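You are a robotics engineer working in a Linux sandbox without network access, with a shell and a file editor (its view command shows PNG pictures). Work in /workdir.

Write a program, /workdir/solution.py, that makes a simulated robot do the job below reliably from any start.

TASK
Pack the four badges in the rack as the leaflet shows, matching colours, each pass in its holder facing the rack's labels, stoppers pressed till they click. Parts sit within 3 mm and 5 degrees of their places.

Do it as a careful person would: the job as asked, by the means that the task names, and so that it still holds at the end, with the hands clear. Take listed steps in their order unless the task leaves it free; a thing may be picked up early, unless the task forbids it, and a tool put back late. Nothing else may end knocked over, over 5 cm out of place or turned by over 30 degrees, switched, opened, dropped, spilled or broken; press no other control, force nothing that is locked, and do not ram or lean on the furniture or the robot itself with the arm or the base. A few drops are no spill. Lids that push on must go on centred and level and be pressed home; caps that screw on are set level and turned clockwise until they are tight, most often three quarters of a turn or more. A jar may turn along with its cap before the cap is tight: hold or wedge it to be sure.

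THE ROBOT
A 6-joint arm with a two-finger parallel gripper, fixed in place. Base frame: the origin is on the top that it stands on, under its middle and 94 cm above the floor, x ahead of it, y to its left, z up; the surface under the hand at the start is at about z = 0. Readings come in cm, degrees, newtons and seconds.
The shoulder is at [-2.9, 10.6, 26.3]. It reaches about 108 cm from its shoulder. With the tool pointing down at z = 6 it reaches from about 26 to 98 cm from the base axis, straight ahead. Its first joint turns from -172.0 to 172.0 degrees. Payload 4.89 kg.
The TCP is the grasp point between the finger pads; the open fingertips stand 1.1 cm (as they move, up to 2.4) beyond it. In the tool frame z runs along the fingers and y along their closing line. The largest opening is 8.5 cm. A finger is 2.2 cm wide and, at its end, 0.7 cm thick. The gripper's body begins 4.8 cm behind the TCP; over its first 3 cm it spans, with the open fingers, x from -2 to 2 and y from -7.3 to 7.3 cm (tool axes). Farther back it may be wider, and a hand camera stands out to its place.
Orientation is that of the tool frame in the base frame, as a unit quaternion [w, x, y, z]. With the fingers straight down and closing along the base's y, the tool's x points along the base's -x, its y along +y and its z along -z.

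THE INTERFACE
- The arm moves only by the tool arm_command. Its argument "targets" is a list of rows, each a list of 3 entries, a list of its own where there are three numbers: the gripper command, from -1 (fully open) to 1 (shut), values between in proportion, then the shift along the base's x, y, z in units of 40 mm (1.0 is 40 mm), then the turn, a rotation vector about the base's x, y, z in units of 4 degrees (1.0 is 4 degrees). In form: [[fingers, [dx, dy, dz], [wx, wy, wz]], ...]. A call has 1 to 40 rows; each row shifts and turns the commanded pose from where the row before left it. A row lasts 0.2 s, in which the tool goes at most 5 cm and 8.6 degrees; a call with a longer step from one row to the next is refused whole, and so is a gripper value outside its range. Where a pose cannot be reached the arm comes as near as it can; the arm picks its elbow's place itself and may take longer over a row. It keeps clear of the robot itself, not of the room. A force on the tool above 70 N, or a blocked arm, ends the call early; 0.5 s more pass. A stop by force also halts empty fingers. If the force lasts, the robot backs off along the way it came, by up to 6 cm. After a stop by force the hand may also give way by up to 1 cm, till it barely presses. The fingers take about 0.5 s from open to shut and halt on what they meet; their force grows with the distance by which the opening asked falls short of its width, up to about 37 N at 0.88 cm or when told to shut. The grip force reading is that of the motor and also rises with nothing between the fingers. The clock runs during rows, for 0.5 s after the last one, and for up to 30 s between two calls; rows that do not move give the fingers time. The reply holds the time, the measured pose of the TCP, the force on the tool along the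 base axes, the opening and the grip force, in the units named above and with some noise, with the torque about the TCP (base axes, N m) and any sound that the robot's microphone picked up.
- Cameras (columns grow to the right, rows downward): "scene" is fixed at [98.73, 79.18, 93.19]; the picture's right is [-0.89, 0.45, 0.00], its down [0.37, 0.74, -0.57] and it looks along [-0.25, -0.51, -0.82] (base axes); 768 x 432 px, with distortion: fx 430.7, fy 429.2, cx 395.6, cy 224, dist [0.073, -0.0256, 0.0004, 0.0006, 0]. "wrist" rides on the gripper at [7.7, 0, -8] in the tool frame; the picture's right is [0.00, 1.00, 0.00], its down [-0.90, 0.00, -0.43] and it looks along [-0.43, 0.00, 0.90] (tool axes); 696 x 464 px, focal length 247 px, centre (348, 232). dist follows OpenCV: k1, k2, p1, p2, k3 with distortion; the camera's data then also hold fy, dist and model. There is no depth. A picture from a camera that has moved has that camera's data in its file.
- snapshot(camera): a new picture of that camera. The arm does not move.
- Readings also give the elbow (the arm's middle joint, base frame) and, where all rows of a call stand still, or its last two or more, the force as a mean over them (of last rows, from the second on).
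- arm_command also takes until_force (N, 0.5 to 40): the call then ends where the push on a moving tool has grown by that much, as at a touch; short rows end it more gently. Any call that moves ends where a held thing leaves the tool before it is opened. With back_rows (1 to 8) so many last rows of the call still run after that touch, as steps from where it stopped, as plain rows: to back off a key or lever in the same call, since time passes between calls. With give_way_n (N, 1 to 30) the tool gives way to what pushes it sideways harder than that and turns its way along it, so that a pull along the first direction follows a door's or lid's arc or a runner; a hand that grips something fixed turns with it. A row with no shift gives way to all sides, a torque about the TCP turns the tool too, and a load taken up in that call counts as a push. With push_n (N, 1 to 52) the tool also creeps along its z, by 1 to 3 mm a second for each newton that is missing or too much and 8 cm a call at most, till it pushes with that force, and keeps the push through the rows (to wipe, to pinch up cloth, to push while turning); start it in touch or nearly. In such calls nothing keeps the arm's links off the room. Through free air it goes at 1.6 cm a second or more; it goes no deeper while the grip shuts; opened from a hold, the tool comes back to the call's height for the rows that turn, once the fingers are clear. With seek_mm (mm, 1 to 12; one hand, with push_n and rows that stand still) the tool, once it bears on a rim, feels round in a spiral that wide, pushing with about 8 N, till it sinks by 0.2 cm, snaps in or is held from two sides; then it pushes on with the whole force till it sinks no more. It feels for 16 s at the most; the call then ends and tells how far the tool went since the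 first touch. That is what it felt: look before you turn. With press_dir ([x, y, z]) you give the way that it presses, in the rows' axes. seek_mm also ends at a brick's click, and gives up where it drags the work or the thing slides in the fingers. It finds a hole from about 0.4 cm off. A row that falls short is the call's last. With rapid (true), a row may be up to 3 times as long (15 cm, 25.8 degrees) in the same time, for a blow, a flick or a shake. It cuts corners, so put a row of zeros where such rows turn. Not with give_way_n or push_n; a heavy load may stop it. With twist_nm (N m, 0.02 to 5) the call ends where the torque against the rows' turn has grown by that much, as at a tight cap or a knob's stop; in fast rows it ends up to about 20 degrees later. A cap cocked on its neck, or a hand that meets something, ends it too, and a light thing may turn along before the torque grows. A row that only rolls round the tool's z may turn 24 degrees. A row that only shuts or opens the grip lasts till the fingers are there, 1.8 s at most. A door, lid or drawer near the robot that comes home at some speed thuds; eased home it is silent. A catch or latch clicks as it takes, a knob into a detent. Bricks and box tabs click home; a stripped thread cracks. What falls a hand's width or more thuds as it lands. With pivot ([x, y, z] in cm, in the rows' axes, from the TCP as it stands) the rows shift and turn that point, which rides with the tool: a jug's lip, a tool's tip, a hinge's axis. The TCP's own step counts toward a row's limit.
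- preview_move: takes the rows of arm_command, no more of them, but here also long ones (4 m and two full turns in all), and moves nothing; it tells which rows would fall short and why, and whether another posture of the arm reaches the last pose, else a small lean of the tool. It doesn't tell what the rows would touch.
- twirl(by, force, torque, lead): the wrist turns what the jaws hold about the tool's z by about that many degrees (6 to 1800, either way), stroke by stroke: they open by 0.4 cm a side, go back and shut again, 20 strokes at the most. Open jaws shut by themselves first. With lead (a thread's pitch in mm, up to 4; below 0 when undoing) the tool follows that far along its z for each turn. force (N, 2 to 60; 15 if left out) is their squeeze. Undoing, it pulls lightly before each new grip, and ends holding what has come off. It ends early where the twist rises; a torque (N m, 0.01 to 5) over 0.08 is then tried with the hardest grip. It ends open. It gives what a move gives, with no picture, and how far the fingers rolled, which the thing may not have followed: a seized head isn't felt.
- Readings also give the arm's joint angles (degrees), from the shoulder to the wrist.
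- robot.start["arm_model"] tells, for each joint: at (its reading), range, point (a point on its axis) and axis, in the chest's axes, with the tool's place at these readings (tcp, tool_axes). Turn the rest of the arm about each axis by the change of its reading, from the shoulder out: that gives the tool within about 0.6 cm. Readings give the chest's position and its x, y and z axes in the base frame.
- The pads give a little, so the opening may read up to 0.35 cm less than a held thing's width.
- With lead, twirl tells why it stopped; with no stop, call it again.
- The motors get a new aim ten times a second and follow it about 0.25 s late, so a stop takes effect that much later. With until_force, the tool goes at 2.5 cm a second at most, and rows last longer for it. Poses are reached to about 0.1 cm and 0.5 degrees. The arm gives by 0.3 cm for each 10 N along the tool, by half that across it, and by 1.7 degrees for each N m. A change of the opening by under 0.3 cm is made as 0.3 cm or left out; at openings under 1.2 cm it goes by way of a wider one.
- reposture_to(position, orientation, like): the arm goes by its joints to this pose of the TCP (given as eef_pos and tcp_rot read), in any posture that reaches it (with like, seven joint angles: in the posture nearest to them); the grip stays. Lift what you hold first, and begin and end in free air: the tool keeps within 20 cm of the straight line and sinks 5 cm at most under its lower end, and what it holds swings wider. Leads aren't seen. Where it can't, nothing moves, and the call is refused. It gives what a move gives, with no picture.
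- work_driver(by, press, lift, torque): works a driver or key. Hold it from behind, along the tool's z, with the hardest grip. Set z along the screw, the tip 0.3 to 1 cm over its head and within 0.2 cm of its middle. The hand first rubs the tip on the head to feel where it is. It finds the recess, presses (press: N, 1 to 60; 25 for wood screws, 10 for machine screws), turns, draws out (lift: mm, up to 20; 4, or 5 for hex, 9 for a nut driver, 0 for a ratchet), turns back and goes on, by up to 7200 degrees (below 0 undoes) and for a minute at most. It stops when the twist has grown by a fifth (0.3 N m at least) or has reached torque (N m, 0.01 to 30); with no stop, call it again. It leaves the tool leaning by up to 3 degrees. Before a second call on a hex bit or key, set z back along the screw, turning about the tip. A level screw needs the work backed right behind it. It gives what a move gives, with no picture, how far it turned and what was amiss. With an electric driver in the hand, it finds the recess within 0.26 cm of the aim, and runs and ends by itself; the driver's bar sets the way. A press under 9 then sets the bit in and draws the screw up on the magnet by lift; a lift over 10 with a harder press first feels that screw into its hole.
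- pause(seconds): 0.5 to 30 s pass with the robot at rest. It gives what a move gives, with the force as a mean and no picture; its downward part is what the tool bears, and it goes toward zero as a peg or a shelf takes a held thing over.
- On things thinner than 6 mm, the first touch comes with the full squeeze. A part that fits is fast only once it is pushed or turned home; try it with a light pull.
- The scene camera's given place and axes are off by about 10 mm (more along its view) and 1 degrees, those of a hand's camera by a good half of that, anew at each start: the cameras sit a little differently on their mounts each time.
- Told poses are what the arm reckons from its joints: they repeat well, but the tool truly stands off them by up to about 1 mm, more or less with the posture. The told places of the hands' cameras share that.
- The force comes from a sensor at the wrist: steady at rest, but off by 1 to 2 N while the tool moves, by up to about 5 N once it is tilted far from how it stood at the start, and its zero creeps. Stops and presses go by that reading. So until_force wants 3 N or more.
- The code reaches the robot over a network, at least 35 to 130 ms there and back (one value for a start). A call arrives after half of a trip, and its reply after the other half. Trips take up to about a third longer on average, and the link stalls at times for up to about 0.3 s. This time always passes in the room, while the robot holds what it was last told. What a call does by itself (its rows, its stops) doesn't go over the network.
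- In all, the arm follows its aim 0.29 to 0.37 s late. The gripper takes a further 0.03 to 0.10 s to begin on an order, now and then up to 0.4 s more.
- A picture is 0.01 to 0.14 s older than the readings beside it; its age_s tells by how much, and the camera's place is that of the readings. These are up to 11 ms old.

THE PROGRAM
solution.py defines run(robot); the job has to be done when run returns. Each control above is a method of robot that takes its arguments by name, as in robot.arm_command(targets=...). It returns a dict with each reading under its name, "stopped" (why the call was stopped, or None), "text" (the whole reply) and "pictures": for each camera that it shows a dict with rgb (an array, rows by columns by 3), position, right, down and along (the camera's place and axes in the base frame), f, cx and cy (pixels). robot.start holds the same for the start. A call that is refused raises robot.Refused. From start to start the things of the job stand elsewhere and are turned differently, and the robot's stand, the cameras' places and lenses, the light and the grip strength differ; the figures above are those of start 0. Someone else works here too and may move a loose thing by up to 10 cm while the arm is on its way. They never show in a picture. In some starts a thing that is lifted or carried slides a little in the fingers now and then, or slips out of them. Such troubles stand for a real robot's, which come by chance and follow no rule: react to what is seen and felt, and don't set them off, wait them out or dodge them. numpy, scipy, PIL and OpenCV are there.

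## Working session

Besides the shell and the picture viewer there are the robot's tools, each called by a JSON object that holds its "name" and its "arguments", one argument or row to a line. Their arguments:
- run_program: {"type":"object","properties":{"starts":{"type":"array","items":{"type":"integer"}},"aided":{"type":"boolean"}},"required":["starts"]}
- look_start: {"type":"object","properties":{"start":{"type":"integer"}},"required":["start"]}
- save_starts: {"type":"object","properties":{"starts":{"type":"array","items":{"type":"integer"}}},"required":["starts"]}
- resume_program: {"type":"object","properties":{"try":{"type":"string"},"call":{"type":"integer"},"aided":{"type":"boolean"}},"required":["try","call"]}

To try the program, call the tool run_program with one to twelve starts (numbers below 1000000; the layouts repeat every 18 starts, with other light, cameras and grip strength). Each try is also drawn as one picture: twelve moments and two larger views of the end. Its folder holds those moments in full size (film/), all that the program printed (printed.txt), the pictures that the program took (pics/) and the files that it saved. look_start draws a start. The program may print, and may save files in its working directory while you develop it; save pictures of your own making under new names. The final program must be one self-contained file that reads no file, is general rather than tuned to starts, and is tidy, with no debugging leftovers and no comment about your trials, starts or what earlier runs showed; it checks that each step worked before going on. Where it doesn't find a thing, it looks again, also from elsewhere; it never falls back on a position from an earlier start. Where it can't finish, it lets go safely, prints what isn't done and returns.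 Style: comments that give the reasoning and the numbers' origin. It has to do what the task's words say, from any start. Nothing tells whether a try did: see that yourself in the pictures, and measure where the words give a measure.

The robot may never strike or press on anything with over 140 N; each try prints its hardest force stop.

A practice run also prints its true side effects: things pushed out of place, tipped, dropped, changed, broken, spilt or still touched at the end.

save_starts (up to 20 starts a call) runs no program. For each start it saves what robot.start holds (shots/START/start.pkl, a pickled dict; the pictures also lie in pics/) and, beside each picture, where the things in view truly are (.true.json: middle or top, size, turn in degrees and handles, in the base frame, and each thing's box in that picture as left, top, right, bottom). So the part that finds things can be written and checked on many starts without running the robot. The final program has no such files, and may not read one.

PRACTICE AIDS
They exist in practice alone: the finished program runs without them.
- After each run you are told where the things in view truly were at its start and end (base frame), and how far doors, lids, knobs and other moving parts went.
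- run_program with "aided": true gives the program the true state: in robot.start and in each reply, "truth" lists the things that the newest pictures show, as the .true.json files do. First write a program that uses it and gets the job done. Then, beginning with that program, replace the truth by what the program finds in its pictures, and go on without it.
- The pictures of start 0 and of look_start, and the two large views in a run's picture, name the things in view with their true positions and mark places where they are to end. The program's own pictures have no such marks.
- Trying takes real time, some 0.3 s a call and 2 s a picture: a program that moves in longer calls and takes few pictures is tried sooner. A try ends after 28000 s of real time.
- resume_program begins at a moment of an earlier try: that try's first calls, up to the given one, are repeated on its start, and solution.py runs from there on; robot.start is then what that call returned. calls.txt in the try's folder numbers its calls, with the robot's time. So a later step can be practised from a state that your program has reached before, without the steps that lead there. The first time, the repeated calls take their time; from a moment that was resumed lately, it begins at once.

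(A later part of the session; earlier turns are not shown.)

```bash
cd /workdir && cat src/dd_fallen.py && python build.py dbg && cat dev/lg.py dev/end.py
```

```text
# ------------------------------------------------------------------- seeing a fallen part

def on_edges(views, points, tangents):
    """How well each point, of rows of them, lies on an edge along its tangent in all views: up to 1."""
    total = count = 0
    for view in views:
        uv = view.project(points)
        way = unit(view.project(points + 0.1 * tangents) - uv) @ (1, -1j)
        total = total - (sample(view.edges, uv) @ (1, 1j) * way ** 2).real
        count = count + sample(view.free, uv)
    return total / np.maximum(count, 2.5)       # two views can agree by chance


def slid_sleeve(view, pose):
    """The pose of a held sleeve if the view shows that it has slid from the given one, else None.

    The camera looks into its mouth and sees both rim and floor; the flat parts it sees only edge-on.
    """
    grip = shift(z=10)
    poses = np.array([pose @ shift(x, 0, z) @ grip @ turn(y=tilt) @ inv(grip) for x, z, tilt in itertools.product(
        np.arange(-1, 1.1, 0.1), np.arange(-2, 0.9, 0.2), np.arange(-14, 14.1, 0.7))])
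    turns, across = poses[:, :3, :3].swapaxes(1, 2), np.abs(SLEEVE_ENDS.tangents[:, 1]) > 0.7
    scores = on_edges([view], SLEEVE_ENDS.points[across] @ turns + poses[:, None, :3, 3],
                      SLEEVE_ENDS.tangents[across] @ turns).mean(1)
    fit = max((Fit([view], SLEEVE_ENDS, guess, (0.3, 0.05, 0.3, 0.5, 2, 0.5), (2, 2))
               for guess in [pose, *poses[np.argsort(-scores)[:10]]]), key=lambda fit: fit.support)
    # The fit is good to 0.4 cm and 1.5 degrees; in the pads' plane alone can the sleeve move.
    move, spin = step_between(np.eye(4), inv(pose) @ fit.pose)
    log('in hand', move, spin, round(fit.support, 2))  #DBG
    if fit.support > 0.8 and (np.linalg.norm(move) > 0.5 or abs(spin[1]) > 2):
        return pose @ shift(move[0], 0, move[2]) @ turn(y=spin[1])
    return None


def straight_edges(view, things):
    """The rays to both ends of each straight edge in a view, less the edges of the known things."""
    grey = np.uint8(np.clip(view.image.mean(2) * 15, 0, 255))
    lines = cv2.createLineSegmentDetector(quant=0.7).detect(grey)[0].reshape(-1, 2, 2)
    lines = lines[(np.linalg.norm(lines[:, 0] - lines[:, 1], axis=1) > 12) & sample(view.free, lines).all(1)]
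    rays = np.dstack([(lines - view.centre) / view.f, np.ones((len(lines), 2))]) @ view.camera[:3, :3].T
    eye = view.camera[:3, 3]
    for pose, blocks in things:
        normal = unit(np.cross(rays[:, 0], rays[:, 1]))
        known = ~view.in_sight(eye + 150 * rays.mean(1), [(pose, np.add(blocks, [[-0.5], [0.5]]))])
        known &= np.abs(normal @ pose[:3, :3]).min(1) < 0.04
        if len(blocks) > 4:             # the rack and the stands are modelled edge for edge
            corners = unit(apply(pose, [corners_of(*b) for b in blocks]) - eye)
            known &= ((np.abs(corners @ normal.T) < 0.008).sum(1) > 1).any(0)
        rays = rays[~known]
    return rays


def distinct(rows, scores, room, spare, count):
    """Indices of the best rows of points that lie mostly clear of the known things, and apart."""
    kept = []
    for k in np.argsort(-scores):
        if (len(kept) < count and (room.distance(rows[k]) > spare).mean() > 0.6
                and all(np.linalg.norm((rows[k] - rows[other]).mean(0)) > 0.6 for other in kept)):
            kept.append(k)
    return kept


def loose_edges(views, things, centre, radius):
    """The ends, in space, of edges that many views agree on and that belong to no known thing."""
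    found = [np.zeros((0, 2, 3))]
    seen = [(view.camera[:3, 3], straight_edges(view, things)) for view in views]
    for (eye, rays), (other_eye, others) in itertools.permutations(seen, 2):
        # Each edge in one view is cut with the plane of each edge in the other.
        normal = unit(np.cross(others[:, 0], others[:, 1]))
        slant = np.einsum("aek,bk->abe", rays, normal) + 1e-12
        ends = eye + rays[:, None] * ((normal @ (other_eye - eye))[:, None] / slant)[..., None]
        middle, length = ends.mean(2), np.linalg.norm(ends[:, :, 0] - ends[:, :, 1], axis=2)
        overlap = np.einsum("abek,bk->abe", np.cross(others, (middle - other_eye)[:, :, None]), normal) * (1, -1) > 0
        sound = overlap & (np.abs(slant) > 0.1) & (ends[..., 2] > 0) & (ends[..., 2] < 15)
        found.append(ends[sound.all(2) & (length > 2.5) & (length < 12.5)
                          & (np.linalg.norm(middle - centre, axis=2) < radius)])
    ends = np.concatenate(found)[:30000]        # the most rows that OpenCV samples at once
    if not len(ends):
        return ends
    rows, way = np.linspace(ends[:, 0], ends[:, 1], 12, axis=1)[:, 1:-1], ends[:, 1:] - ends[:, :1]
    scores = on_edges(views, rows, unit(way)).mean(1) * np.linalg.norm(way, axis=(1, 2)) ** 0.25
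    return ends[distinct(rows, scores, Room(things), 0.1, 40)]


def guess_fallen(views, kind, things, centre, radius):
    """Likely poses of a part: it is laid against each loose edge and swung round it."""
    half_x, half_y, height = (3.5, 0, BUNDLE.size[2]) if kind is BUNDLE else kind.size
    swings = np.array([turn(x=angle) @ corner for angle in range(0, 360, 8)
                       for corner in (shift(half_x, half_y), shift(half_x, -half_y), turn(y=90) @ shift(half_x))])
    edges = loose_edges(views, things, centre, radius)
    poses = np.reshape([pose_of(a, [b - a, np.cross(UP, b - a), np.cross(b - a, np.cross(UP, b - a))]) @ swings
                        for a, b in [*edges, *edges[:, ::-1]]], (-1, 4, 4))
    if not len(poses):
        return []
    shape = Shape(face_outline(half_x, 0, 0, height)) if kind is BUNDLE else FALLEN[kind]
    turns, along = poses[:, :3, :3].swapaxes(1, 2), np.abs(shape.tangents[::2, 0]) > 0.7
    rows = shape.points[::2] @ turns + poses[:, None, :3, 3]
    hits = on_edges(views, rows, shape.tangents[::2] @ turns)
    resting = np.abs(rows[..., 2].min(1) - 2) < 2.5     # on the table, a stand or the rack's walls
    scores = (hits[:, along].mean(1) + hits[:, ~along].mean(1)) * resting
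    return [pose @ end for pose in poses[distinct(rows, scores, Room(things), -0.2, 25)]
            for end in (np.eye(4), upended(kind))]


def upended(kind):
    return shift(z=kind.size[2]) @ turn(y=180)


def fit_fallen(views, kind, guesses, room, hiders, likeness):
    """(merit, pose) of the best fit in all six freedoms.  A fit loses merit for what is hidden
    of it, for reaching into other things or hanging in the air, and by likeness(pose), 0 to 1."""
    shape, middle = FALLEN[kind], shift(z=kind.size[2] / 2)

    def judged(guess):
        fit = Fit(views, shape, guess, (1, 1, 1, 10, 10, 10), (4, 3, 2, 2), hiders)
        shown = sum(len(match.points) for match in fit.matches) / len(views) / len(shape.points)
        distance = room.distance(apply(fit.pose, shape.points))
        rests = (distance > -0.15).mean() * (distance.min() < 0.6)
        return fit.support * np.sqrt(shown) * rests * likeness(fit.pose), fit.pose

    fits = [judged(guess) for guess in guesses]
    # Edges side by side trap a fit, so the best ones start again from a little way off.
    for nudges in np.random.default_rng(0).normal(0, (0.25,) * 3 + (4,) * 3, (2, 5, 6)):
        fits += [judged(pose @ middle @ shift(*nudge[:3]) @ turn(*nudge[3:]) @ inv(middle))
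                 for _, pose in sorted(fits, key=lambda fit: -fit[0])[:4] for nudge in nudges]
    return max(fits, key=lambda fit: fit[0], default=(0, None))
import sys,re,glob
# compact log: one line per part
d=glob.glob(f'/workdir/runs/{sys.argv[1]}*')
for dd in sorted(d):
  print('#',dd.split('/')[-1]); out=''
  for l in open(dd+'/log.txt'):
    l=l.strip().replace(', ',',').replace('-0.0,','0,').replace('0.0,','0,').replace(',0.0]',',0]').replace(',-0.0]',',0]')
    l=re.sub(r'(?<![0-9])0\.','.',l)
    m=re.match(r'TRUE (to take|gripped|carried|placed\w*( True| False)?|\S+) .* off (\S+) yaw (\S+) tilt (\S+)',l)
    if l.startswith('=='): out+='\n'+l[3:].replace('pocket ','p').replace('lean ','L').replace('take ','')
    elif m and m[1][0] in 'tgcp': out+=f' {m[1][0]}{"!" if m[2]==" True" else ""}{m[3]}{(float(m[4])+90)%180-90:.1f}'+(f'T{m[5]}' if m[5] not in '01' else '')
    elif l.startswith(('check','stopper check')): out+=' S'+l.split()[-1][:3]
    elif l.startswith('foot'): out+='.'
    elif l.startswith(('TROUBLE','hues','studied','labels','low cal','!')): out+='\n'+l
  print(out)
from lib import *
for dd in sorted(sum((glob.glob(f'/workdir/runs/{a}*') for a in sys.argv[1:]),[])):
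    F=sorted(glob.glob(dd+'/v[0-9]*.pkl')); O=[pickle.load(open(f,'rb')) for f in F[-14:]]; rack=O[-1]['state']['rack']; got={}; src='est'
    for o in O:
        for t in o['truth'] or []:
            if 'rack' in t['name']: rack=flat(*t['centre'][:2],t['yaw']+180); src='true'
    for o in O:
        for t in o['truth'] or []:
            k=[k for k in ('stand','rack','leaflet','stopper','sleeve','bundle','pass') if k in t['name']][0]
            c=apply(inv(rack),t['centre'])
            if k in('stopper','sleeve','bundle','pass') and abs(c[1])<1.5 and abs(c[0])<18:
                p=int(np.argmin(abs(np.array(POCKET_X)-c[0]))); y=(t['yaw']-yaw_of(rack))%360-180
                if k in('stopper','sleeve'): y=(y+90)%180-90
                ok=k in('stopper','sleeve') or t['name'].split()[0] in [('orange','visitor'),('black','staff'),('blue','contractor'),('green','press')][p]
                got[k,p]='%+.2f,%+.2f'%(c[0]-POCKET_X[p],c[1])+('' if abs(y)<2 else ' YAW%d'%y)+('' if ok else ' COLOUR')+('' if abs(c[2]-dict(sleeve=7,bundle=6.7,stopper=13.1).get(k,6.2))<0.1 else ' Z%.2f'%c[2])+('' if t['tilt']<3 else ' T%d'%t['tilt'])
    print(dd.split('/')[-1],src)
    for k in ('sleeve','bundle','pass'): print('  ',k[:2],*[got.get((k,p),'?') for p in range(4)],sep='  ')
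```

{"name": "run_program", "arguments": {
  "starts": [85,101,102,103,104,105,106,107],
  "aided": true
}}

```text
start 85: the program ran to its end; ended at 1097 s after 464 calls; force stops 0; side effects: none; picture: runs/040_start85/film.png
truly, at the start (base frame, cm): clear badge sleeve middle [70.5, -12.7, 6.8], turned 74.0 degrees; orange lanyard bundle middle [74.8, 60.3, 6.2], turned 82.0 degrees; visitor pass middle [77.1, 40.5, 5.3], turned 72.0 degrees; clear badge sleeve middle [73.4, -2.5, 6.8], turned 74.0 degrees; black lanyard bundle middle [83.1, 59.1, 6.2], turned 82.0 degrees; staff pass middle [71.3, 42.3, 5.3], turned 72.0 degrees; clear badge sleeve middle [63.2, -10.7, 6.8], turned 74.0 degrees; blue lanyard bundle middle [76.1, 69.8, 6.2], turned 82.0 degrees; contractor pass middle [74.8, 33.3, 5.3], turned 72.0 degrees; clear badge sleeve middle [66.1, -0.5, 6.8], turned 74.0 degrees; green lanyard bundle middle [84.4, 68.6, 6.2], turned 82.0 degrees; press pass middle [69.3, 35.0, 5.3], turned 72.0 degrees; sleeve stopper middle [59.2, 39.7, 0.9], turned 4.0 degrees; sleeve stopper middle [94.6, -5.3, 0.9], turned -93.0 degrees; sleeve stopper middle [72.7, 20.3, 0.9], turned 13.0 degrees; sleeve stopper middle [60.1, 10.9, 0.9], turned -90.0 degrees
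truly, at the end (base frame, cm): clear badge sleeve middle [85.1, 45.6, 7.0], turned -90.0 degrees; orange lanyard bundle middle [85.2, 14.5, 6.7], turned 91.0 degrees; visitor pass middle [85.2, 14.5, 6.2], turned 91.0 degrees; clear badge sleeve middle [85.1, 14.4, 7.0], turned 90.0 degrees; black lanyard bundle middle [85.2, 24.9, 6.7], turned 90.0 degrees; staff pass middle [85.2, 24.8, 6.2], turned 91.0 degrees; clear badge sleeve middle [85.1, 35.2, 7.0], turned 90.0 degrees; blue lanyard bundle middle [85.2, 35.3, 6.7], turned 90.0 degrees; contractor pass middle [85.2, 35.2, 6.2], turned 90.0 degrees; clear badge sleeve middle [85.2, 24.8, 7.0], turned 90.0 degrees; green lanyard bundle middle [85.1, 45.6, 6.7], turned 90.0 degrees; press pass middle [85.1, 45.6, 6.2], turned 90.0 degrees; sleeve stopper middle [85.2, 24.8, 13.1], turned -90.0 degrees; sleeve stopper middle [85.1, 35.2, 13.1], turned -90.0 degrees; sleeve stopper middle [85.1, 45.6, 13.1], turned 90.0 degrees; sleeve stopper middle [85.1, 14.4, 13.1], turned -90.0 degrees
Setback: a part slipped out of the fingers
Setback: a part slipped out of the fingers
Setback: a stopper is not where it was
Setback: a part slipped out of the fingers
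All four badges are packed.

start 101: the program ran to its end; ended at 861 s after 365 calls; force stops 0; side effects: none; picture: runs/040_start101/film.png
truly, at the start (base frame, cm): clear badge sleeve middle [47.0, -78.1, 6.8], turned 83.0 degrees; orange lanyard bundle middle [88.0, -11.7, 6.2], turned 14.0 degrees; visitor pass middle [82.3, -26.9, 5.3], turned 44.0 degrees; clear badge sleeve middle [48.2, -67.5, 6.8], turned 83.0 degrees; black lanyard bundle middle [90.0, -19.9, 6.2], turned 14.0 degrees; staff pass middle [78.1, -22.6, 5.3], turned 44.0 degrees; clear badge sleeve middle [39.4, -77.1, 6.8], turned 83.0 degrees; blue lanyard bundle middle [97.3, -9.4, 6.2], turned 14.0 degrees; contractor pass middle [76.9, -32.3, 5.3], turned 44.0 degrees; clear badge sleeve middle [40.7, -66.6, 6.8], turned 83.0 degrees; green lanyard bundle middle [99.4, -17.6, 6.2], turned 14.0 degrees; press pass middle [72.9, -28.1, 5.3], turned 44.0 degrees; sleeve stopper middle [67.7, -19.3, 0.9], turned -88.0 degrees; sleeve stopper middle [63.0, -31.5, 0.9], turned -54.0 degrees; sleeve stopper middle [57.5, -36.5, 0.9], turned -31.0 degrees; sleeve stopper middle [51.7, -47.7, 0.9], turned 120.0 degrees
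truly, at the end (base frame, cm): clear badge sleeve middle [70.7, -49.7, 7.0], turned 45.0 degrees; orange lanyard bundle middle [63.3, -57.1, 6.7], turned 45.0 degrees; visitor pass middle [63.3, -57.1, 6.2], turned 45.0 degrees; clear badge sleeve middle [78.0, -42.4, 7.0], turned 45.0 degrees; black lanyard bundle middle [70.6, -49.7, 6.7], turned 45.0 degrees; staff pass middle [70.6, -49.7, 6.2], turned 46.0 degrees; clear badge sleeve middle [63.3, -57.1, 7.0], turned 45.0 degrees; blue lanyard bundle middle [78.0, -42.5, 6.7], turned 45.0 degrees; clear badge sleeve middle [85.4, -35.0, 7.0], turned 45.0 degrees; green lanyard bundle middle [85.3, -35.1, 6.7], turned 45.0 degrees; sleeve stopper middle [63.3, -57.1, 13.1], turned -135.0 degrees; sleeve stopper middle [85.4, -35.0, 13.1], turned -135.0 degrees; sleeve stopper middle [78.0, -42.4, 13.1], turned 45.0 degrees; sleeve stopper middle [70.7, -49.7, 13.1], turned 45.0 degrees; badge packing rack middle [74.3, -46.0, 2.0], turned 45.0 degrees; pass stand middle [77.6, -27.5, 1.6], turned 45.0 degrees
All four badges are packed.

start 102: the program ran to its end; ended at 837 s after 372 calls; force stops 0; side effects: none; picture: runs/040_start102/film.png
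truly, at the start (base frame, cm): clear badge sleeve middle [46.9, -1.6, 6.8], turned 83.0 degrees; orange lanyard bundle middle [41.0, 73.3, 6.2], turned 118.0 degrees; visitor pass middle [26.5, 61.5, 5.3], turned 99.0 degrees; clear badge sleeve middle [48.2, 8.9, 6.8], turned 83.0 degrees; black lanyard bundle middle [48.4, 77.3, 6.2], turned 118.0 degrees; staff pass middle [20.6, 60.6, 5.3], turned 99.0 degrees; clear badge sleeve middle [39.4, -0.7, 6.8], turned 83.0 degrees; blue lanyard bundle middle [36.4, 81.7, 6.2], turned 118.0 degrees; contractor pass middle [27.7, 54.0, 5.3], turned 99.0 degrees; clear badge sleeve middle [40.6, 9.8, 6.8], turned 83.0 degrees; green lanyard bundle middle [43.8, 85.7, 6.2], turned 118.0 degrees; press pass middle [22.0, 53.1, 5.3], turned 99.0 degrees; sleeve stopper middle [28.1, 41.1, 0.9], turned 153.0 degrees; sleeve stopper middle [28.5, 32.4, 0.9], turned -18.0 degrees; sleeve stopper middle [22.2, 12.4, 0.9], turned 31.0 degrees; sleeve stopper middle [12.1, 43.8, 0.9], turned 40.0 degrees
truly, at the end (base frame, cm): clear badge sleeve middle [40.1, 39.8, 7.0], turned 90.0 degrees; orange lanyard bundle middle [40.2, 29.4, 6.7], turned 90.0 degrees; visitor pass middle [40.2, 29.4, 6.2], turned 90.0 degrees; clear badge sleeve middle [40.2, 29.4, 7.0], turned 90.0 degrees; black lanyard bundle middle [40.1, 39.7, 6.7], turned 90.0 degrees; staff pass middle [40.1, 39.7, 6.2], turned 90.0 degrees; clear badge sleeve middle [40.1, 60.6, 7.0], turned 90.0 degrees; blue lanyard bundle middle [40.1, 50.3, 6.7], turned 90.0 degrees; contractor pass middle [40.1, 50.4, 6.2], turned 90.0 degrees; clear badge sleeve middle [40.2, 50.3, 7.0], turned 90.0 degrees; green lanyard bundle middle [40.2, 60.6, 6.7], turned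 90.0 degrees; press pass middle [40.1, 60.6, 6.2], turned 90.0 degrees; sleeve stopper middle [40.1, 60.6, 13.1], turned 90.0 degrees; sleeve stopper middle [40.2, 50.3, 13.1], turned -90.0 degrees; sleeve stopper middle [40.2, 29.4, 13.1], turned 90.0 degrees; sleeve stopper middle [40.1, 39.8, 13.1], turned 90.0 degrees
All four badges are packed.

start 103: the program ran to its end; ended at 868 s after 371 calls; force stops 0; side effects: none; picture: runs/040_start103/film.png
truly, at the start (base frame, cm): clear badge sleeve middle [70.5, -12.7, 6.8], turned 74.0 degrees; orange lanyard bundle middle [74.7, 60.3, 6.2], turned 82.0 degrees; visitor pass middle [77.0, 40.5, 5.3], turned 72.0 degrees; clear badge sleeve middle [73.4, -2.5, 6.8], turned 74.0 degrees; black lanyard bundle middle [83.1, 59.1, 6.2], turned 82.0 degrees; staff pass middle [71.3, 42.3, 5.3], turned 72.0 degrees; clear badge sleeve middle [63.2, -10.7, 6.8], turned 74.0 degrees; blue lanyard bundle middle [76.1, 69.8, 6.2], turned 82.0 degrees; contractor pass middle [74.7, 33.3, 5.3], turned 72.0 degrees; clear badge sleeve middle [66.1, -0.5, 6.8], turned 74.0 degrees; green lanyard bundle middle [84.4, 68.6, 6.2], turned 82.0 degrees; press pass middle [69.3, 35.0, 5.3], turned 72.0 degrees; sleeve stopper middle [59.2, 39.7, 0.9], turned 4.0 degrees; sleeve stopper middle [94.6, -5.3, 0.9], turned -93.0 degrees; sleeve stopper middle [72.7, 20.3, 0.9], turned 13.0 degrees; sleeve stopper middle [60.1, 10.9, 0.9], turned -90.0 degrees
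truly, at the end (base frame, cm): clear badge sleeve middle [85.2, 24.8, 7.0], turned 90.0 degrees; orange lanyard bundle middle [85.1, 14.4, 6.7], turned 90.0 degrees; visitor pass middle [85.2, 14.4, 6.2], turned 90.0 degrees; clear badge sleeve middle [77.8, 27.2, 2.9], turned 178.0 degrees; black lanyard bundle middle [85.1, 24.8, 6.7], turned 90.0 degrees; staff pass middle [85.1, 24.9, 6.2], turned 90.0 degrees; clear badge sleeve middle [85.2, 35.1, 7.0], turned 90.0 degrees; blue lanyard bundle middle [85.1, 35.0, 6.7], turned 90.0 degrees; contractor pass middle [85.1, 35.1, 6.2], turned 90.0 degrees; clear badge sleeve middle [85.1, 14.4, 7.0], turned 90.0 degrees; green lanyard bundle middle [78.1, 27.4, 2.6], turned -180.0 degrees; press pass middle [78.1, 26.6, 2.5], turned -180.0 degrees; sleeve stopper middle [59.2, 39.7, 0.9], turned 4.0 degrees; sleeve stopper middle [94.6, -5.3, 0.9], turned -93.0 degrees; sleeve stopper middle [77.5, 21.2, 2.4], turned 178.0 degrees; sleeve stopper middle [60.1, 10.9, 0.9], turned -90.0 degrees
Setback: a part slipped out of the fingers
Stopped: the arm fell short of its aim
Not done: badge 1 of 4 lacks its stopper
Not done: badge 2 of 4 lacks its stopper
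Not done: badge 3 of 4 lacks its stopper
Not done: badge 4 of 4 lacks its stopper

start 104: the program ran to its end; ended at 966 s after 430 calls; force stops 0; side effects: none; picture: runs/040_start104/film.png
truly, at the start (base frame, cm): clear badge sleeve middle [93.0, 7.1, 6.8], turned 134.0 degrees; orange lanyard bundle middle [28.3, 48.5, 6.2], turned 98.0 degrees; visitor pass middle [49.6, 38.0, 5.3], turned 120.0 degrees; clear badge sleeve middle [85.6, 14.7, 6.8], turned 134.0 degrees; black lanyard bundle middle [36.6, 49.6, 6.2], turned 98.0 degrees; staff pass middle [44.5, 34.9, 5.3], turned 120.0 degrees; clear badge sleeve middle [87.5, 1.8, 6.8], turned 134.0 degrees; blue lanyard bundle middle [26.9, 58.0, 6.2], turned 98.0 degrees; contractor pass middle [53.5, 31.4, 5.3], turned 120.0 degrees; clear badge sleeve middle [80.1, 9.4, 6.8], turned 134.0 degrees; green lanyard bundle middle [35.2, 59.2, 6.2], turned 98.0 degrees; press pass middle [48.5, 28.5, 5.3], turned 120.0 degrees; sleeve stopper middle [102.3, 19.9, 0.9], turned 169.0 degrees; sleeve stopper middle [71.5, 18.6, 0.9], turned 174.0 degrees; sleeve stopper middle [65.0, 26.4, 0.9], turned 132.0 degrees; sleeve stopper middle [74.2, 0.1, 0.9], turned -38.0 degrees
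truly, at the end (base frame, cm): clear badge sleeve middle [56.3, 49.9, 7.0], turned 135.0 degrees; orange lanyard bundle middle [78.4, 28.0, 6.7], turned 135.0 degrees; visitor pass middle [78.5, 28.0, 6.2], turned 135.0 degrees; clear badge sleeve middle [71.0, 35.3, 7.0], turned 135.0 degrees; black lanyard bundle middle [71.1, 35.4, 6.7], turned 135.0 degrees; staff pass middle [71.0, 35.4, 6.2], turned 135.0 degrees; clear badge sleeve middle [63.5, 42.6, 7.0], turned 135.0 degrees; blue lanyard bundle middle [63.6, 42.7, 6.7], turned 136.0 degrees; contractor pass middle [63.6, 42.7, 6.2], turned 136.0 degrees; clear badge sleeve middle [78.3, 27.9, 7.0], turned 135.0 degrees; green lanyard bundle middle [56.2, 50.0, 6.7], turned 135.0 degrees; press pass middle [56.3, 49.9, 6.2], turned 135.0 degrees; sleeve stopper middle [63.5, 42.6, 13.1], turned -45.0 degrees; sleeve stopper middle [78.3, 27.9, 13.1], turned 135.0 degrees; sleeve stopper middle [56.3, 49.9, 13.1], turned -45.0 degrees; sleeve stopper middle [71.0, 35.3, 13.1], turned -45.0 degrees
Setback: a stopper is not where it was
All four badges are packed.

start 105: the program ran to its end; ended at 847 s after 366 calls; force stops 0; side effects: none; picture: runs/040_start105/film.png
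truly, at the start (base frame, cm): clear badge sleeve middle [62.8, -23.4, 6.8], turned 70.0 degrees; orange lanyard bundle middle [66.1, 52.3, 6.2], turned 73.0 degrees; visitor pass middle [59.2, 38.7, 5.3], turned 77.0 degrees; clear badge sleeve middle [66.5, -13.4, 6.8], turned 70.0 degrees; black lanyard bundle middle [74.1, 49.8, 6.2], turned 73.0 degrees; staff pass middle [53.3, 40.1, 5.3], turned 77.0 degrees; clear badge sleeve middle [55.7, -20.7, 6.8], turned 70.0 degrees; blue lanyard bundle middle [69.0, 61.4, 6.2], turned 73.0 degrees; contractor pass middle [57.4, 31.3, 5.3], turned 77.0 degrees; clear badge sleeve middle [59.4, -10.8, 6.8], turned 70.0 degrees; green lanyard bundle middle [77.0, 58.9, 6.2], turned 73.0 degrees; press pass middle [51.8, 32.6, 5.3], turned 77.0 degrees; sleeve stopper middle [89.5, -4.6, 0.9], turned 176.0 degrees; sleeve stopper middle [49.9, 16.7, 0.9], turned 101.0 degrees; sleeve stopper middle [64.1, 19.0, 0.9], turned -180.0 degrees; sleeve stopper middle [64.7, 2.4, 0.9], turned -159.0 degrees
truly, at the end (base frame, cm): clear badge sleeve middle [75.1, 25.2, 7.0], turned 90.0 degrees; orange lanyard bundle middle [75.1, 4.4, 6.7], turned 90.0 degrees; clear badge sleeve middle [75.1, 4.4, 7.0], turned 90.0 degrees; black lanyard bundle middle [75.1, 14.9, 6.7], turned 90.0 degrees; clear badge sleeve middle [75.1, 35.7, 7.0], turned 90.0 degrees; blue lanyard bundle middle [75.3, 25.2, 6.7], turned 90.0 degrees; clear badge sleeve middle [75.1, 14.9, 7.0], turned 90.0 degrees; green lanyard bundle middle [75.0, 35.5, 6.7], turned 90.0 degrees; sleeve stopper middle [75.1, 4.4, 13.1], turned -90.0 degrees; sleeve stopper middle [75.1, 25.2, 13.1], turned 90.0 degrees; sleeve stopper middle [75.1, 35.7, 13.1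], turned -90.0 degrees; sleeve stopper middle [75.1, 14.9, 13.1], turned -90.0 degrees; badge packing rack middle [75.1, 20.0, 2.0], turned 90.0 degrees; pass stand middle [55.5, 35.7, 1.6], turned 77.0 degrees
All four badges are packed.

start 106: the program ran to its end; ended at 878 s after 397 calls; force stops 0; side effects: none; picture: runs/040_start106/film.png
truly, at the start (base frame, cm): clear badge sleeve middle [82.6, -22.5, 6.8], turned 77.0 degrees; orange lanyard bundle middle [77.3, 51.2, 6.2], turned 86.0 degrees; visitor pass middle [72.6, 32.3, 5.3], turned 93.0 degrees; clear badge sleeve middle [85.0, -12.2, 6.8], turned 77.0 degrees; black lanyard bundle middle [85.7, 50.7, 6.2], turned 86.0 degrees; staff pass middle [66.6, 32.0, 5.3], turned 93.0 degrees; clear badge sleeve middle [75.2, -20.7, 6.8], turned 77.0 degrees; blue lanyard bundle middle [77.9, 60.8, 6.2], turned 86.0 degrees; contractor pass middle [72.9, 24.7, 5.3], turned 93.0 degrees; clear badge sleeve middle [77.6, -10.4, 6.8], turned 77.0 degrees; green lanyard bundle middle [86.3, 60.3, 6.2], turned 86.0 degrees; press pass middle [67.2, 24.5, 5.3], turned 93.0 degrees; sleeve stopper middle [64.4, 13.0, 0.9], turned 30.0 degrees; sleeve stopper middle [66.0, -3.0, 0.9], turned 90.0 degrees; sleeve stopper middle [64.2, -17.9, 0.9], turned 159.0 degrees; sleeve stopper middle [74.8, 10.7, 0.9], turned -170.0 degrees
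truly, at the end (base frame, cm): clear badge sleeve middle [85.1, 14.8, 7.0], turned 90.0 degrees; orange lanyard bundle middle [85.2, 4.4, 6.7], turned 90.0 degrees; visitor pass middle [85.2, 4.3, 6.2], turned 90.0 degrees; clear badge sleeve middle [85.1, 4.4, 7.0], turned 90.0 degrees; black lanyard bundle middle [85.2, 14.8, 6.7], turned 90.0 degrees; staff pass middle [85.2, 14.8, 6.2], turned 90.0 degrees; clear badge sleeve middle [85.2, 35.5, 7.0], turned 90.0 degrees; blue lanyard bundle middle [85.2, 25.2, 6.7], turned 90.0 degrees; contractor pass middle [85.2, 25.2, 6.2], turned 90.0 degrees; clear badge sleeve middle [85.1, 25.1, 7.0], turned 90.0 degrees; green lanyard bundle middle [85.2, 35.6, 6.7], turned 90.0 degrees; press pass middle [85.2, 35.5, 6.2], turned 91.0 degrees; sleeve stopper middle [85.2, 35.5, 13.1], turned 90.0 degrees; sleeve stopper middle [85.1, 25.1, 13.1], turned 90.0 degrees; sleeve stopper middle [85.1, 14.8, 13.1], turned -90.0 degrees; sleeve stopper middle [85.1, 4.4, 13.1], turned 90.0 degrees
Setback: the grip read 0.0 cm
All four badges are packed.

start 107: the program ran to its end; ended at 996 s after 432 calls; force stops 0; side effects: none; picture: runs/040_start107/film.png
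truly, at the start (base frame, cm): clear badge sleeve middle [73.7, -18.3, 6.8], turned 87.0 degrees; orange lanyard bundle middle [72.0, 54.4, 6.2], turned 120.0 degrees; visitor pass middle [70.3, 41.7, 5.3], turned 81.0 degrees; clear badge sleeve middle [74.3, -7.7, 6.8], turned 87.0 degrees; black lanyard bundle middle [79.3, 58.6, 6.2], turned 120.0 degrees; staff pass middle [64.4, 42.7, 5.3], turned 81.0 degrees; clear badge sleeve middle [66.1, -17.9, 6.8], turned 87.0 degrees; blue lanyard bundle middle [67.3, 62.8, 6.2], turned 120.0 degrees; contractor pass middle [69.1, 34.2, 5.3], turned 81.0 degrees; clear badge sleeve middle [66.7, -7.3, 6.8], turned 87.0 degrees; green lanyard bundle middle [74.5, 66.9, 6.2], turned 120.0 degrees; press pass middle [63.5, 35.2, 5.3], turned 81.0 degrees; sleeve stopper middle [62.5, 4.3, 0.9], turned 68.0 degrees; sleeve stopper middle [48.2, 5.7, 0.9], turned 119.0 degrees; sleeve stopper middle [61.8, 24.1, 0.9], turned 6.0 degrees; sleeve stopper middle [70.7, 15.3, 0.9], turned 19.0 degrees
truly, at the end (base frame, cm): clear badge sleeve middle [80.1, 19.9, 7.0], turned 90.0 degrees; orange lanyard bundle middle [80.2, 9.5, 6.7], turned 90.0 degrees; visitor pass middle [80.2, 9.5, 6.2], turned 90.0 degrees; clear badge sleeve middle [80.1, 9.4, 7.0], turned 90.0 degrees; black lanyard bundle middle [80.1, 19.9, 6.7], turned 90.0 degrees; staff pass middle [80.1, 19.8, 6.2], turned 90.0 degrees; clear badge sleeve middle [80.1, 30.2, 7.0], turned 90.0 degrees; blue lanyard bundle middle [80.2, 30.2, 6.7], turned 90.0 degrees; contractor pass middle [80.2, 30.1, 6.2], turned 90.0 degrees; clear badge sleeve middle [80.2, 40.6, 7.0], turned 90.0 degrees; green lanyard bundle middle [80.1, 40.6, 6.7], turned 90.0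 degrees; press pass middle [80.1, 40.7, 6.2], turned 90.0 degrees; sleeve stopper middle [80.1, 30.2, 13.1], turned 90.0 degrees; sleeve stopper middle [80.1, 9.4, 13.1], turned 90.0 degrees; sleeve stopper middle [80.1, 19.9, 13.1], turned -90.0 degrees; sleeve stopper middle [80.2, 40.6, 13.1], turned 90.0 degrees
Setback: a part slipped out of the fingers
Setback: a part slipped out of the fingers
All four badges are packed.
```

```bash
cd /workdir && python dev/lg.py 040_start103 | tail -12 | cut -c1-700; tail -40 runs/040_start103/log.txt | cut -c1-260; for s in 85 104 106 107; do echo "#### $s"; grep -E '^(!|TROUBLE)' runs/040_start$s/log.txt | cut -c1-220; done
```

```text
! truth []
stray pass p3 L15.0 g[-.08,.08,-.04]-0.5T3 c[-.05,.03,-.12]-0.2 S.65.......... p[-.21,.08,.02]-0.1
pass (-3.8,-3.0) ('blue',180) p2 L.0 S.94 t[-.06,-.14,.02]-0.2T2 g[-.03,.1,.02]0.0 c[-.05,.07,-.02]0.0 S.62.......... p[-.13,-.02,.02]-0.1
pass (3.8,3.0) ('black',180) p1 L.0 S.85 t[0,.01,.02]-0.2T2 g[-.03,.08,.02]-0.3
! hand 727.7 27.0 [.04,.03,-.48] tilt 0 [17.4,26.0] w .07 c[.04,.03,-.48]-0.2 S.6.......... p[-.02,.08,.02]-0.2
pass (3.8,-3.0) ('orange',180) p0 L.0 S.88 t[-.05,-.05,.02]-0.2T2 g[-.08,.02,.02]-0.4 c[-.03,.01,-.02]0.0 S.66.......... p[-.01,.15,.02]-0.2
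stopper [72.68,20.31,13.0] p3 L15.0 S.92 t[.09,-.06,.05]0.0 g[.09,-.05,.05]0.2 c[.09,-.02,.05]0.0 S.61..
! insert the arm fell short of its aim
! setback the arm fell short of its aim
! truth []
TROUBLE the arm fell short of its aim
! truth [].
look 84 gripped stopper [71.99, 20.21, 3.42]
TRUE gripped sleeve stopper off [0.09, -0.05, 0.05] yaw -179.8 tilt 0 [0.0, 1.7]
  cmd 6  831.8 [71.98, 20.18, 9.38] F [-0.8, 0.5, -0.7] [-0.07, -0.13, -0.02] w 2.08 36.0  
      lag [-0.03, -0.02, 0.01] [0.06, 0.04, -0.21]
  cmd 18  836.2 [84.97, 45.01, 28.18] F [-0.7, 0.4, -0.1] [-0.11, -0.1, 0.01] w 2.08 35.7  
      lag [0.03, 0.02, -0.0] [-0.07, -0.24, -0.23]
look 85 over pocket [84.96, 45.0, 28.19]
TRUE carried sleeve stopper off [0.09, -0.02, 0.05] yaw -180.0 tilt 0 [24.8, 26.5]
check [0.08, 0.07, 0.03] 0.72 0.61
  cmd 22 {'until_force': 6} 842.6 [84.98, 44.93, 18.13] F [-0.4, 0.8, 0.1] [-0.15, -0.06, 0.04] w 2.08 36.5  
      lag [-0.02, 0.01, -0.05] [0.01, -0.22, 0.23]
   foot (0, 0, 14.8) [0.02, 0.01, 14.75]
  cmd 17 {'until_force': 4} 846.7 [84.99, 44.9, 15.84] F [-0.4, 1.0, 0.6] [-0.21, -0.05, 0.03] w 2.08 36.0  
      lag [-0.01, -0.01, 0.01] [0.01, -0.22, 0.23]
   foot (0, 0, 12.450000000000001) [-0.01, -0.0, 12.46]
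  cmd 18 {'until_force': 28} 851.0 [85.16, 44.93, 15.5] F [-2.6, -0.5, 26.9] [-0.19, 0.12, -0.04] w 2.08 35.9  snap
      lag [0.16, 0.02, 1.66] [0.34, -0.46, 0.03]
! insert the arm fell short of its aim
  cmd 14  854.6 [85.05, 44.89, 26.48] F [-1.1, 0.8, -0.5] [-0.15, -0.15, 0.01] w 2.08 35.5  
      lag [-0.11, -0.04, -1.7] [-0.25, 0.41, -0.03]
! setback the arm fell short of its aim
look 86 setback [85.03, 44.88, 26.49]
! truth []
TROUBLE the arm fell short of its aim
look 87 trouble [85.03, 44.88, 26.49]
! truth []
  cmd 13  858.2 [71.95, 20.13, 17.58] F [-1.2, 1.3, 2.6] [-0.05, -0.43, 0.03] w 2.11 36.3  
      lag [-0.07, -0.08, 0.2] [0.36, -0.75, -0.11]
  cmd 48 {'until_force': 4} 860.7 [72.0, 20.13, 15.57] F [-1.3, -0.3, 0.7] [-0.03, -0.19, -0.08] w 2.08 35.6 stopped in row 10: touch 
   foot (0, 0, 0) [-0.01, -0.07, 12.19]
  cmd 2  862.4 [71.94, 20.21, 15.58] F [-1.4, 0.1, 0.0] [-0.03, -0.17, -0.02] w 4.49 0.1  
      lag [-0.06, 0.02, 0.01] [-0.07, 0.24, 0.01]
  cmd 4  863.9 [72.0, 20.25, 21.12] F [-0.5, 0.4, 0.2] [-0.06, -0.06, -0.02] w 4.49 0.1  
      lag [0.02, 0.06, -0.05] [-0.16, 0.15, -0.01]
  cmd 5  865.6 [71.97, 20.22, 29.92] F [-0.9, 0.6, -0.1] [-0.09, -0.12, -0.03] w 4.49 0.1  
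      lag [-0.03, -0.03, -0.08] [0.11, 0.01, 0.02]
  cmd 9  868.1 [83.28, 32.75, 34.04] F [-0.5, 0.0, 0.3] [-0.01, -0.09, 0.02] w 4.49 0.1  
      lag [0.0, -0.01, -0.04] [0.08, 0.25, 0.0]
look 88 end [83.3, 32.77, 34.08]
cpu 120.373781822
#### 85
! hand 204.0 26.0 [10.89, 0.07, -13.68] tilt 0 [1.2, 12.8] w 0.0 stopped in row 10: the held thing left the tool; the commanded pose is now the measured one thud
! lost [85.11, 13.97, 26.34] [('clear badge ', [84.1, -6.9, 4.5], 87)]
! tracked 6 0.62 [84.15, -6.91, 4.12] z [-0.11, -0.99, 0.01] y [0.99, -0.11, -0.03]
! tracked 10 0.63 [84.15, -6.87, 4.37] z [-0.11, -0.99, -0.0] y [-0.99, 0.11, -0.03]
! setback a part slipped out of the fingers
! truth [('clear badge ', [84.2, -6.8, 4.2], 90)]
! hand 509.6 23.0 [-0.15, 0.18, -0.48] tilt 0 [11.4, 21.9] w 0.16  
! slid [0.01, -0.0, 0.19] None
! slid [0.01, 0.06, 0.12] None
! studied rack [-0.08, -0.02, 0.08] 0.76 2
! studied rack [-0.04, 0.0, -0.13] 0.83 2
! hand 863.5 27.0 [-0.05, -0.04, -0.49] tilt 0 [17.4, 26.0] w 0.08  
! hand 950.3 27.0 [-6.45, -5.63, -23.51] tilt 0 [0.0, 1.7] w 0.0  
! setback a part slipped out of the fingers
! truth []
! setback a stopper is not where it was
! truth []
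! hand 975.7 17.0 [-3.36, 3.86, -14.24] tilt 0 [0.0, 1.7] w 0.0 stopped in row 7: the held thing left the tool; the commanded pose is now the measured one thud
! hand 977.6 27.0 [-9.37, -1.43, -23.51] tilt 0 [0.0, 1.7] w 0.0  
! setback a part slipped out of the fingers
! truth []
! studied rack [-0.07, -0.0, 0.27] 0.86 2
#### 104
! hand 235.4 26.0 [0.01, 0.02, -0.38] tilt 1 [14.4, 26.1] w 2.08  
! slid in hand [-0.19, 0.19, -0.87] [0.11, 0.11, -0.0]
! gauge -0.45
! insert the sleeve did not come down on its pocket's floor
! hand 283.5 27.0 [0.03, 0.01, -0.82] tilt 0 [14.6, 26.2] w 2.08  
! studied rack [0.0, -0.05, -0.13] 0.78 2
! gauge -0.06
! hand 380.7 27.0 [-0.02, 0.15, -0.4] tilt 0 [15.7, 26.1] w 0.15  
! setback a stopper is not where it was
! truth []
! hand 923.3 3.0 [0.37, -1.37, -0.05] tilt 0 [0.0, 1.7] w 2.12 stopped in row 19: the force on the tool changed by as much as was asked; the commanded pose now lies on the row's line, as far along as the tool got 
#### 106
! slid in hand [-0.0, -0.03, -0.56] [0.07, -0.0, -0.0]
! hand 207.6 26.0 [0.04, 0.08, -0.63] tilt 0 [14.2, 25.8] w 2.07  
! slid in hand [0.0, 0.04, -0.54] [0.12, -0.0, -0.0]
! slid [-0.0, -0.03, 0.11] None
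! slid [-0.02, 0.02, -0.23] None
! setback the grip read 0.0 cm
! truth []
#### 107
! hand 316.0 27.0 [0.03, 0.09, -0.36] tilt 0 [15.6, 26.1] w 0.17  
! slid [-0.01, -0.03, 0.03] None
! lost [76.1, 54.53, 18.71] []
! setback a part slipped out of the fingers
! truth []
! hand 476.2 27.0 [0.02, 0.16, -0.59] tilt 0 [15.5, 25.9] w 0.17  
! slid [0.01, -0.0, -0.32] None
! lost [63.33, 35.27, 16.16] []
! setback a part slipped out of the fingers
! truth []
```

View /workdir/runs/040_start103/film.png

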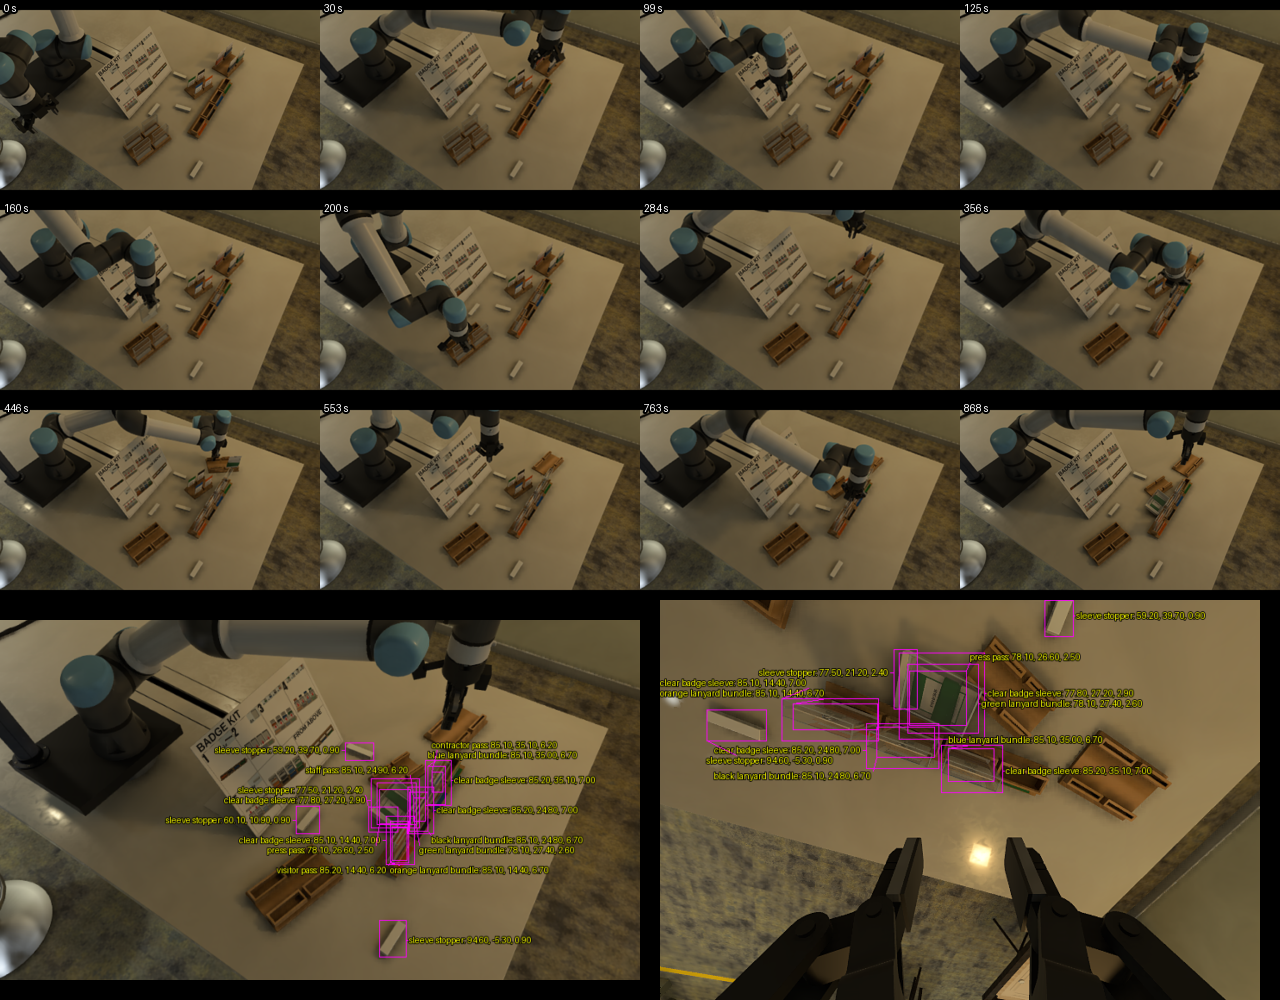

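```bash
cd /workdir && grep -n -E 'slid in hand|did not come' runs/040_start104/log.txt; awk '/slid in hand/{f=1} f{print; n++} n>75{exit}' runs/040_start104/log.txt | grep -v lag | cut -c1-200; echo; grep -B22 -A12 'the grip read' runs/040_start106/log.txt | grep -v lag | cut -c1-200
```

```text
221:! slid in hand [-0.19, 0.19, -0.87] [0.11, 0.11, -0.0]
266:! insert the sleeve did not come down on its pocket's floor
! slid in hand [-0.19, 0.19, -0.87] [0.11, 0.11, -0.0]
TRUE carried clear badge sleeve off [-0.23, 0.02, 0.49] yaw 179.7 tilt 1 [14.4, 26.1]
  cmd 3  237.4 [56.4, 49.89, 27.12] F [0.1, 0.3, -0.6] [-0.03, 0.0, 0.0] w 2.08 31.6  
check [0.01, 0.02, -0.04] 0.73 0.73
  cmd 19 {'until_force': 6} 243.7 [56.43, 49.88, 18.32] F [0.2, 0.1, -0.1] [0.0, 0.03, 0.02] w 2.08 32.1  
   foot (0, 0, 6.0) [0.0, -0.06, 6.04]
  cmd 22 {'until_force': 4} 248.7 [56.45, 49.89, 15.62] F [-0.1, 0.6, 0.5] [0.02, 0.04, -0.01] w 2.08 31.5 stopped in row 22: touch 
   foot (0, 0, 3.0) [-0.0, -0.08, 3.34]
  cmd 6 {'until_force': 15} 250.6 [56.4, 50.0, 15.52] F [-2.7, 1.6, 10.3] [-0.11, 0.11, -0.03] w 2.08 32.0  
   foot (0, 0, 2.7) [0.09, -0.13, 3.24]
  cmd 2  251.7 [56.37, 49.89, 16.23] F [0.2, 0.0, -0.7] [0.02, 0.03, 0.01] w 2.08 32.0  
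  cmd 6 {'until_force': 6} 253.6 [55.83, 49.2, 18.16] F [0.7, 0.0, -0.5] [0.02, 0.1, -0.01] w 2.08 31.6  
   foot (0, 0.9, 6.0) [-0.07, 0.84, 5.88]
  cmd 17 {'until_force': 4} 257.7 [55.78, 49.21, 15.83] F [0.1, -0.4, 1.9] [0.06, 0.05, 0.02] w 2.08 31.7  
   foot (0, 0.9, 3.6) [-0.01, 0.88, 3.55]
! gauge -0.45
  cmd 2  258.8 [55.77, 49.18, 16.78] F [0.2, 0.1, -0.9] [0.01, 0.02, 0.01] w 2.08 31.5  
  cmd 5 {'until_force': 6} 260.4 [56.39, 49.84, 18.24] F [-0.4, -0.1, -0.8] [0.03, -0.06, -0.01] w 2.08 31.6  
   foot (0, 0, 6.0) [-0.03, 0.01, 5.96]
  cmd 21 {'until_force': 4} 265.1 [56.44, 49.93, 15.61] F [-0.2, 0.6, 0.8] [-0.01, 0.06, 0.0] w 2.08 32.4 stopped in row 21: touch 
   foot (0, 0, 3.0) [0.03, -0.1, 3.33]
  cmd 6 {'until_force': 15} 267.0 [56.4, 50.0, 15.55] F [-2.9, 1.6, 10.1] [-0.08, 0.09, -0.01] w 2.08 31.6  
   foot (0, 0, 2.7) [0.09, -0.13, 3.27]
  cmd 2  268.1 [56.4, 49.92, 16.17] F [0.5, 0.0, -0.6] [0.02, 0.09, 0.0] w 2.08 31.6  
  cmd 5 {'until_force': 6} 269.8 [56.25, 50.1, 18.22] F [0.3, -0.3, -0.8] [0.06, 0.03, -0.01] w 2.08 32.0  
   foot (0.3, 0, 6.0) [0.29, -0.09, 5.94]
  cmd 21 {'until_force': 4} 274.6 [56.25, 50.12, 15.5] F [-0.4, -0.6, 0.3] [0.0, 0.0, -0.01] w 2.08 32.0 stopped in row 21: touch 
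   foot (0.3, 0, 3.0) [0.29, -0.08, 3.22]
  cmd 5 {'until_force': 15} 276.3 [56.25, 50.1, 14.95] F [-0.4, -0.7, 0.3] [-0.01, 0.04, -0.02] w 2.08 31.7  
   foot (0.3, 0, 2.7) [0.28, -0.06, 2.67]
  cmd 13 {'until_force': 12} 279.6 [56.35, 50.0, 13.04] F [-1.4, -1.1, 7.0] [-0.02, 0.23, -0.05] w 2.08 32.0  
   foot (0.15, 0, 0.4) [0.18, -0.04, 0.76]
! insert the sleeve did not come down on its pocket's floor
  cmd 16  283.5 [56.33, 49.98, 26.83] F [0.3, 0.1, -0.5] [0.01, 0.03, 0.0] w 2.08 31.6  
! hand 283.5 27.0 [0.03, 0.01, -0.82] tilt 0 [14.6, 26.2] w 2.08  
  cmd 9  286.0 [61.71, 27.75, 29.98] F [-0.1, 0.8, -0.2] [-0.08, -0.01, 0.01] w 2.08 32.1  
look 29 study rack [61.74, 27.76, 29.97]
  cmd 10  288.9 [78.58, 44.75, 29.89] F [0.0, -0.5, 0.0] [0.07, 0.01, 0.01] w 2.08 31.8  
look 30 study rack [78.6, 44.76, 29.9]
! studied rack [0.0, -0.05, -0.13] 0.78 2
  cmd 9  295.4 [56.46, 49.83, 27.15] F [0.8, 0.5, 0.1] [-0.05, 0.1, 0.01] w 2.08 31.4  
look 31 over pocket [56.48, 49.8, 27.14]
TRUE carried clear badge sleeve off [-0.23, 0.08, 0.03] yaw 179.7 tilt 0 [14.9, 26.5]
in hand [-0.26, 0.05, -0.03] [0.2, 0.47, 0.18] 0.82
check [0.02, 0.04, 0.11] 0.76 0.76
  cmd 19 {'until_force': 6} 302.3 [56.46, 49.81, 18.28] F [0.1, 0.3, 0.6] [-0.02, 0.02, 0.01] w 2.08 31.7  
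   foot (0, 0, 6.0) [-0.08, -0.01, 6.0]
  cmd 21 {'until_force': 4} 306.5 [56.4, 49.88, 16.03] F [0.0, -0.2, 0.9] [0.07, 0.05, 0.0] w 2.08 31.7 stopped in row 18: touch 
   foot (0, 0, 3.0) [0.05, -0.04, 3.75]
  cmd 8 {'until_force': 15} 308.5 [56.37, 49.95, 15.92] F [-0.2, 1.3, 1.3] [0.15, 0.04, 0.03] w 2.08 31.8 stopped in row 7: touch 
   foot (0, 0, 2.7) [0.15, -0.02, 3.64]
  cmd 2  309.6 [56.46, 49.82, 17.13] F [0.3, -0.5, -0.4] [0.09, 0.04, -0.02] w 2.08 31.4  
  cmd 4 {'until_force': 6} 311.1 [55.82, 49.19, 18.25] F [0.9, 0.0, -0.7] [0.02, 0.15, 0.0] w 2.08 31.6  
   foot (0, 0.9, 6.0) [-0.03, 0.92, 5.97]
  cmd 17 {'until_force': 4} 314.8 [55.8, 49.21, 16.22] F [-0.1, 0.2, 1.0] [-0.01, -0.02, -0.01] w 2.08 32.1 stopped in row 16: touch 
   foot (0, 0.9, 3.6) [0.0, 0.92, 3.94]

  cmd 18  722.5 [74.88, 10.67, 7.09] F [0.6, -0.6, 0.1] [0.08, 0.06, 0.0] w 4.01 0.1  
look 70 hover [74.92, 10.68, 7.15]
stopper check [-0.01, -0.01, 0.07] 0.98
TRUE to take sleeve stopper off [-0.07, 0.05, 0.05] yaw -0.2 tilt 0 [0.0, 1.7]
  cmd 2  724.0 [74.91, 10.65, 6.57] F [0.5, -0.4, 0.3] [0.04, 0.03, -0.02] w 4.01 0.1  
  cmd 13 {'until_force': 5} 727.2 [74.89, 10.63, 3.19] F [0.5, 0.0, -0.1] [-0.02, 0.07, -0.02] w 4.01 0.1  
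  cmd 2  728.5 [74.89, 10.63, 3.19] F [0.3, -0.3, 0.1] [0.01, 0.02, -0.02] w 0.0 23.1  
  cmd 2  729.8 [74.89, 10.63, 3.19] F [0.3, 0.0, 0.3] [-0.04, 0.03, -0.02] w 4.01 0.0  
  cmd 3  731.1 [74.87, 10.63, 7.13] F [0.4, 0.7, 0.5] [-0.11, 0.06, -0.01] w 4.01 0.0  
  cmd 7  733.2 [77.28, 11.58, 25.71] F [-0.1, 0.5, -0.7] [-0.09, -0.05, 0.0] w 4.01 0.2  
look 71 hover [77.31, 11.61, 25.75]
  stopper? [76.15, 15.64, 7.71] 0.91 0.9 [-0.03, 0.07, 0.08]
  stopper? [64.48, 13.0, 29.56] 0.75 0.74 [-0.03, 0.07, 0.18]
  stopper? [74.52, 15.22, 14.95] 0.58 0.46 [-0.03, 0.08, 0.05]
! setback the grip read 0.0 cm
look 72 setback [77.31, 11.6, 25.74]
! truth []
== take stopper [64.46, 12.98, 29.65] pocket 3 lean 0.0
  cmd 2  734.9 [77.29, 11.57, 25.7] F [0.0, 0.6, -0.8] [-0.11, -0.03, -0.01] w 4.01 0.1  
  cmd 8  737.2 [64.45, 12.95, 7.13] F [0.3, -0.2, -0.1] [0.03, 0.04, -0.02] w 4.01 0.1  
look 73 hover [64.48, 12.99, 7.14]
stopper check [0.02, -0.01, -0.4] 0.89
TRUE to take sleeve stopper off [-0.07, 0.05, 0.05] yaw -179.3 tilt 0 [0.0, 1.7]
  cmd 2  738.6 [64.46, 12.97, 6.6] F [-0.1, 0.0, 1.1] [-0.02, -0.03, -0.01] w 4.01 0.0  
```

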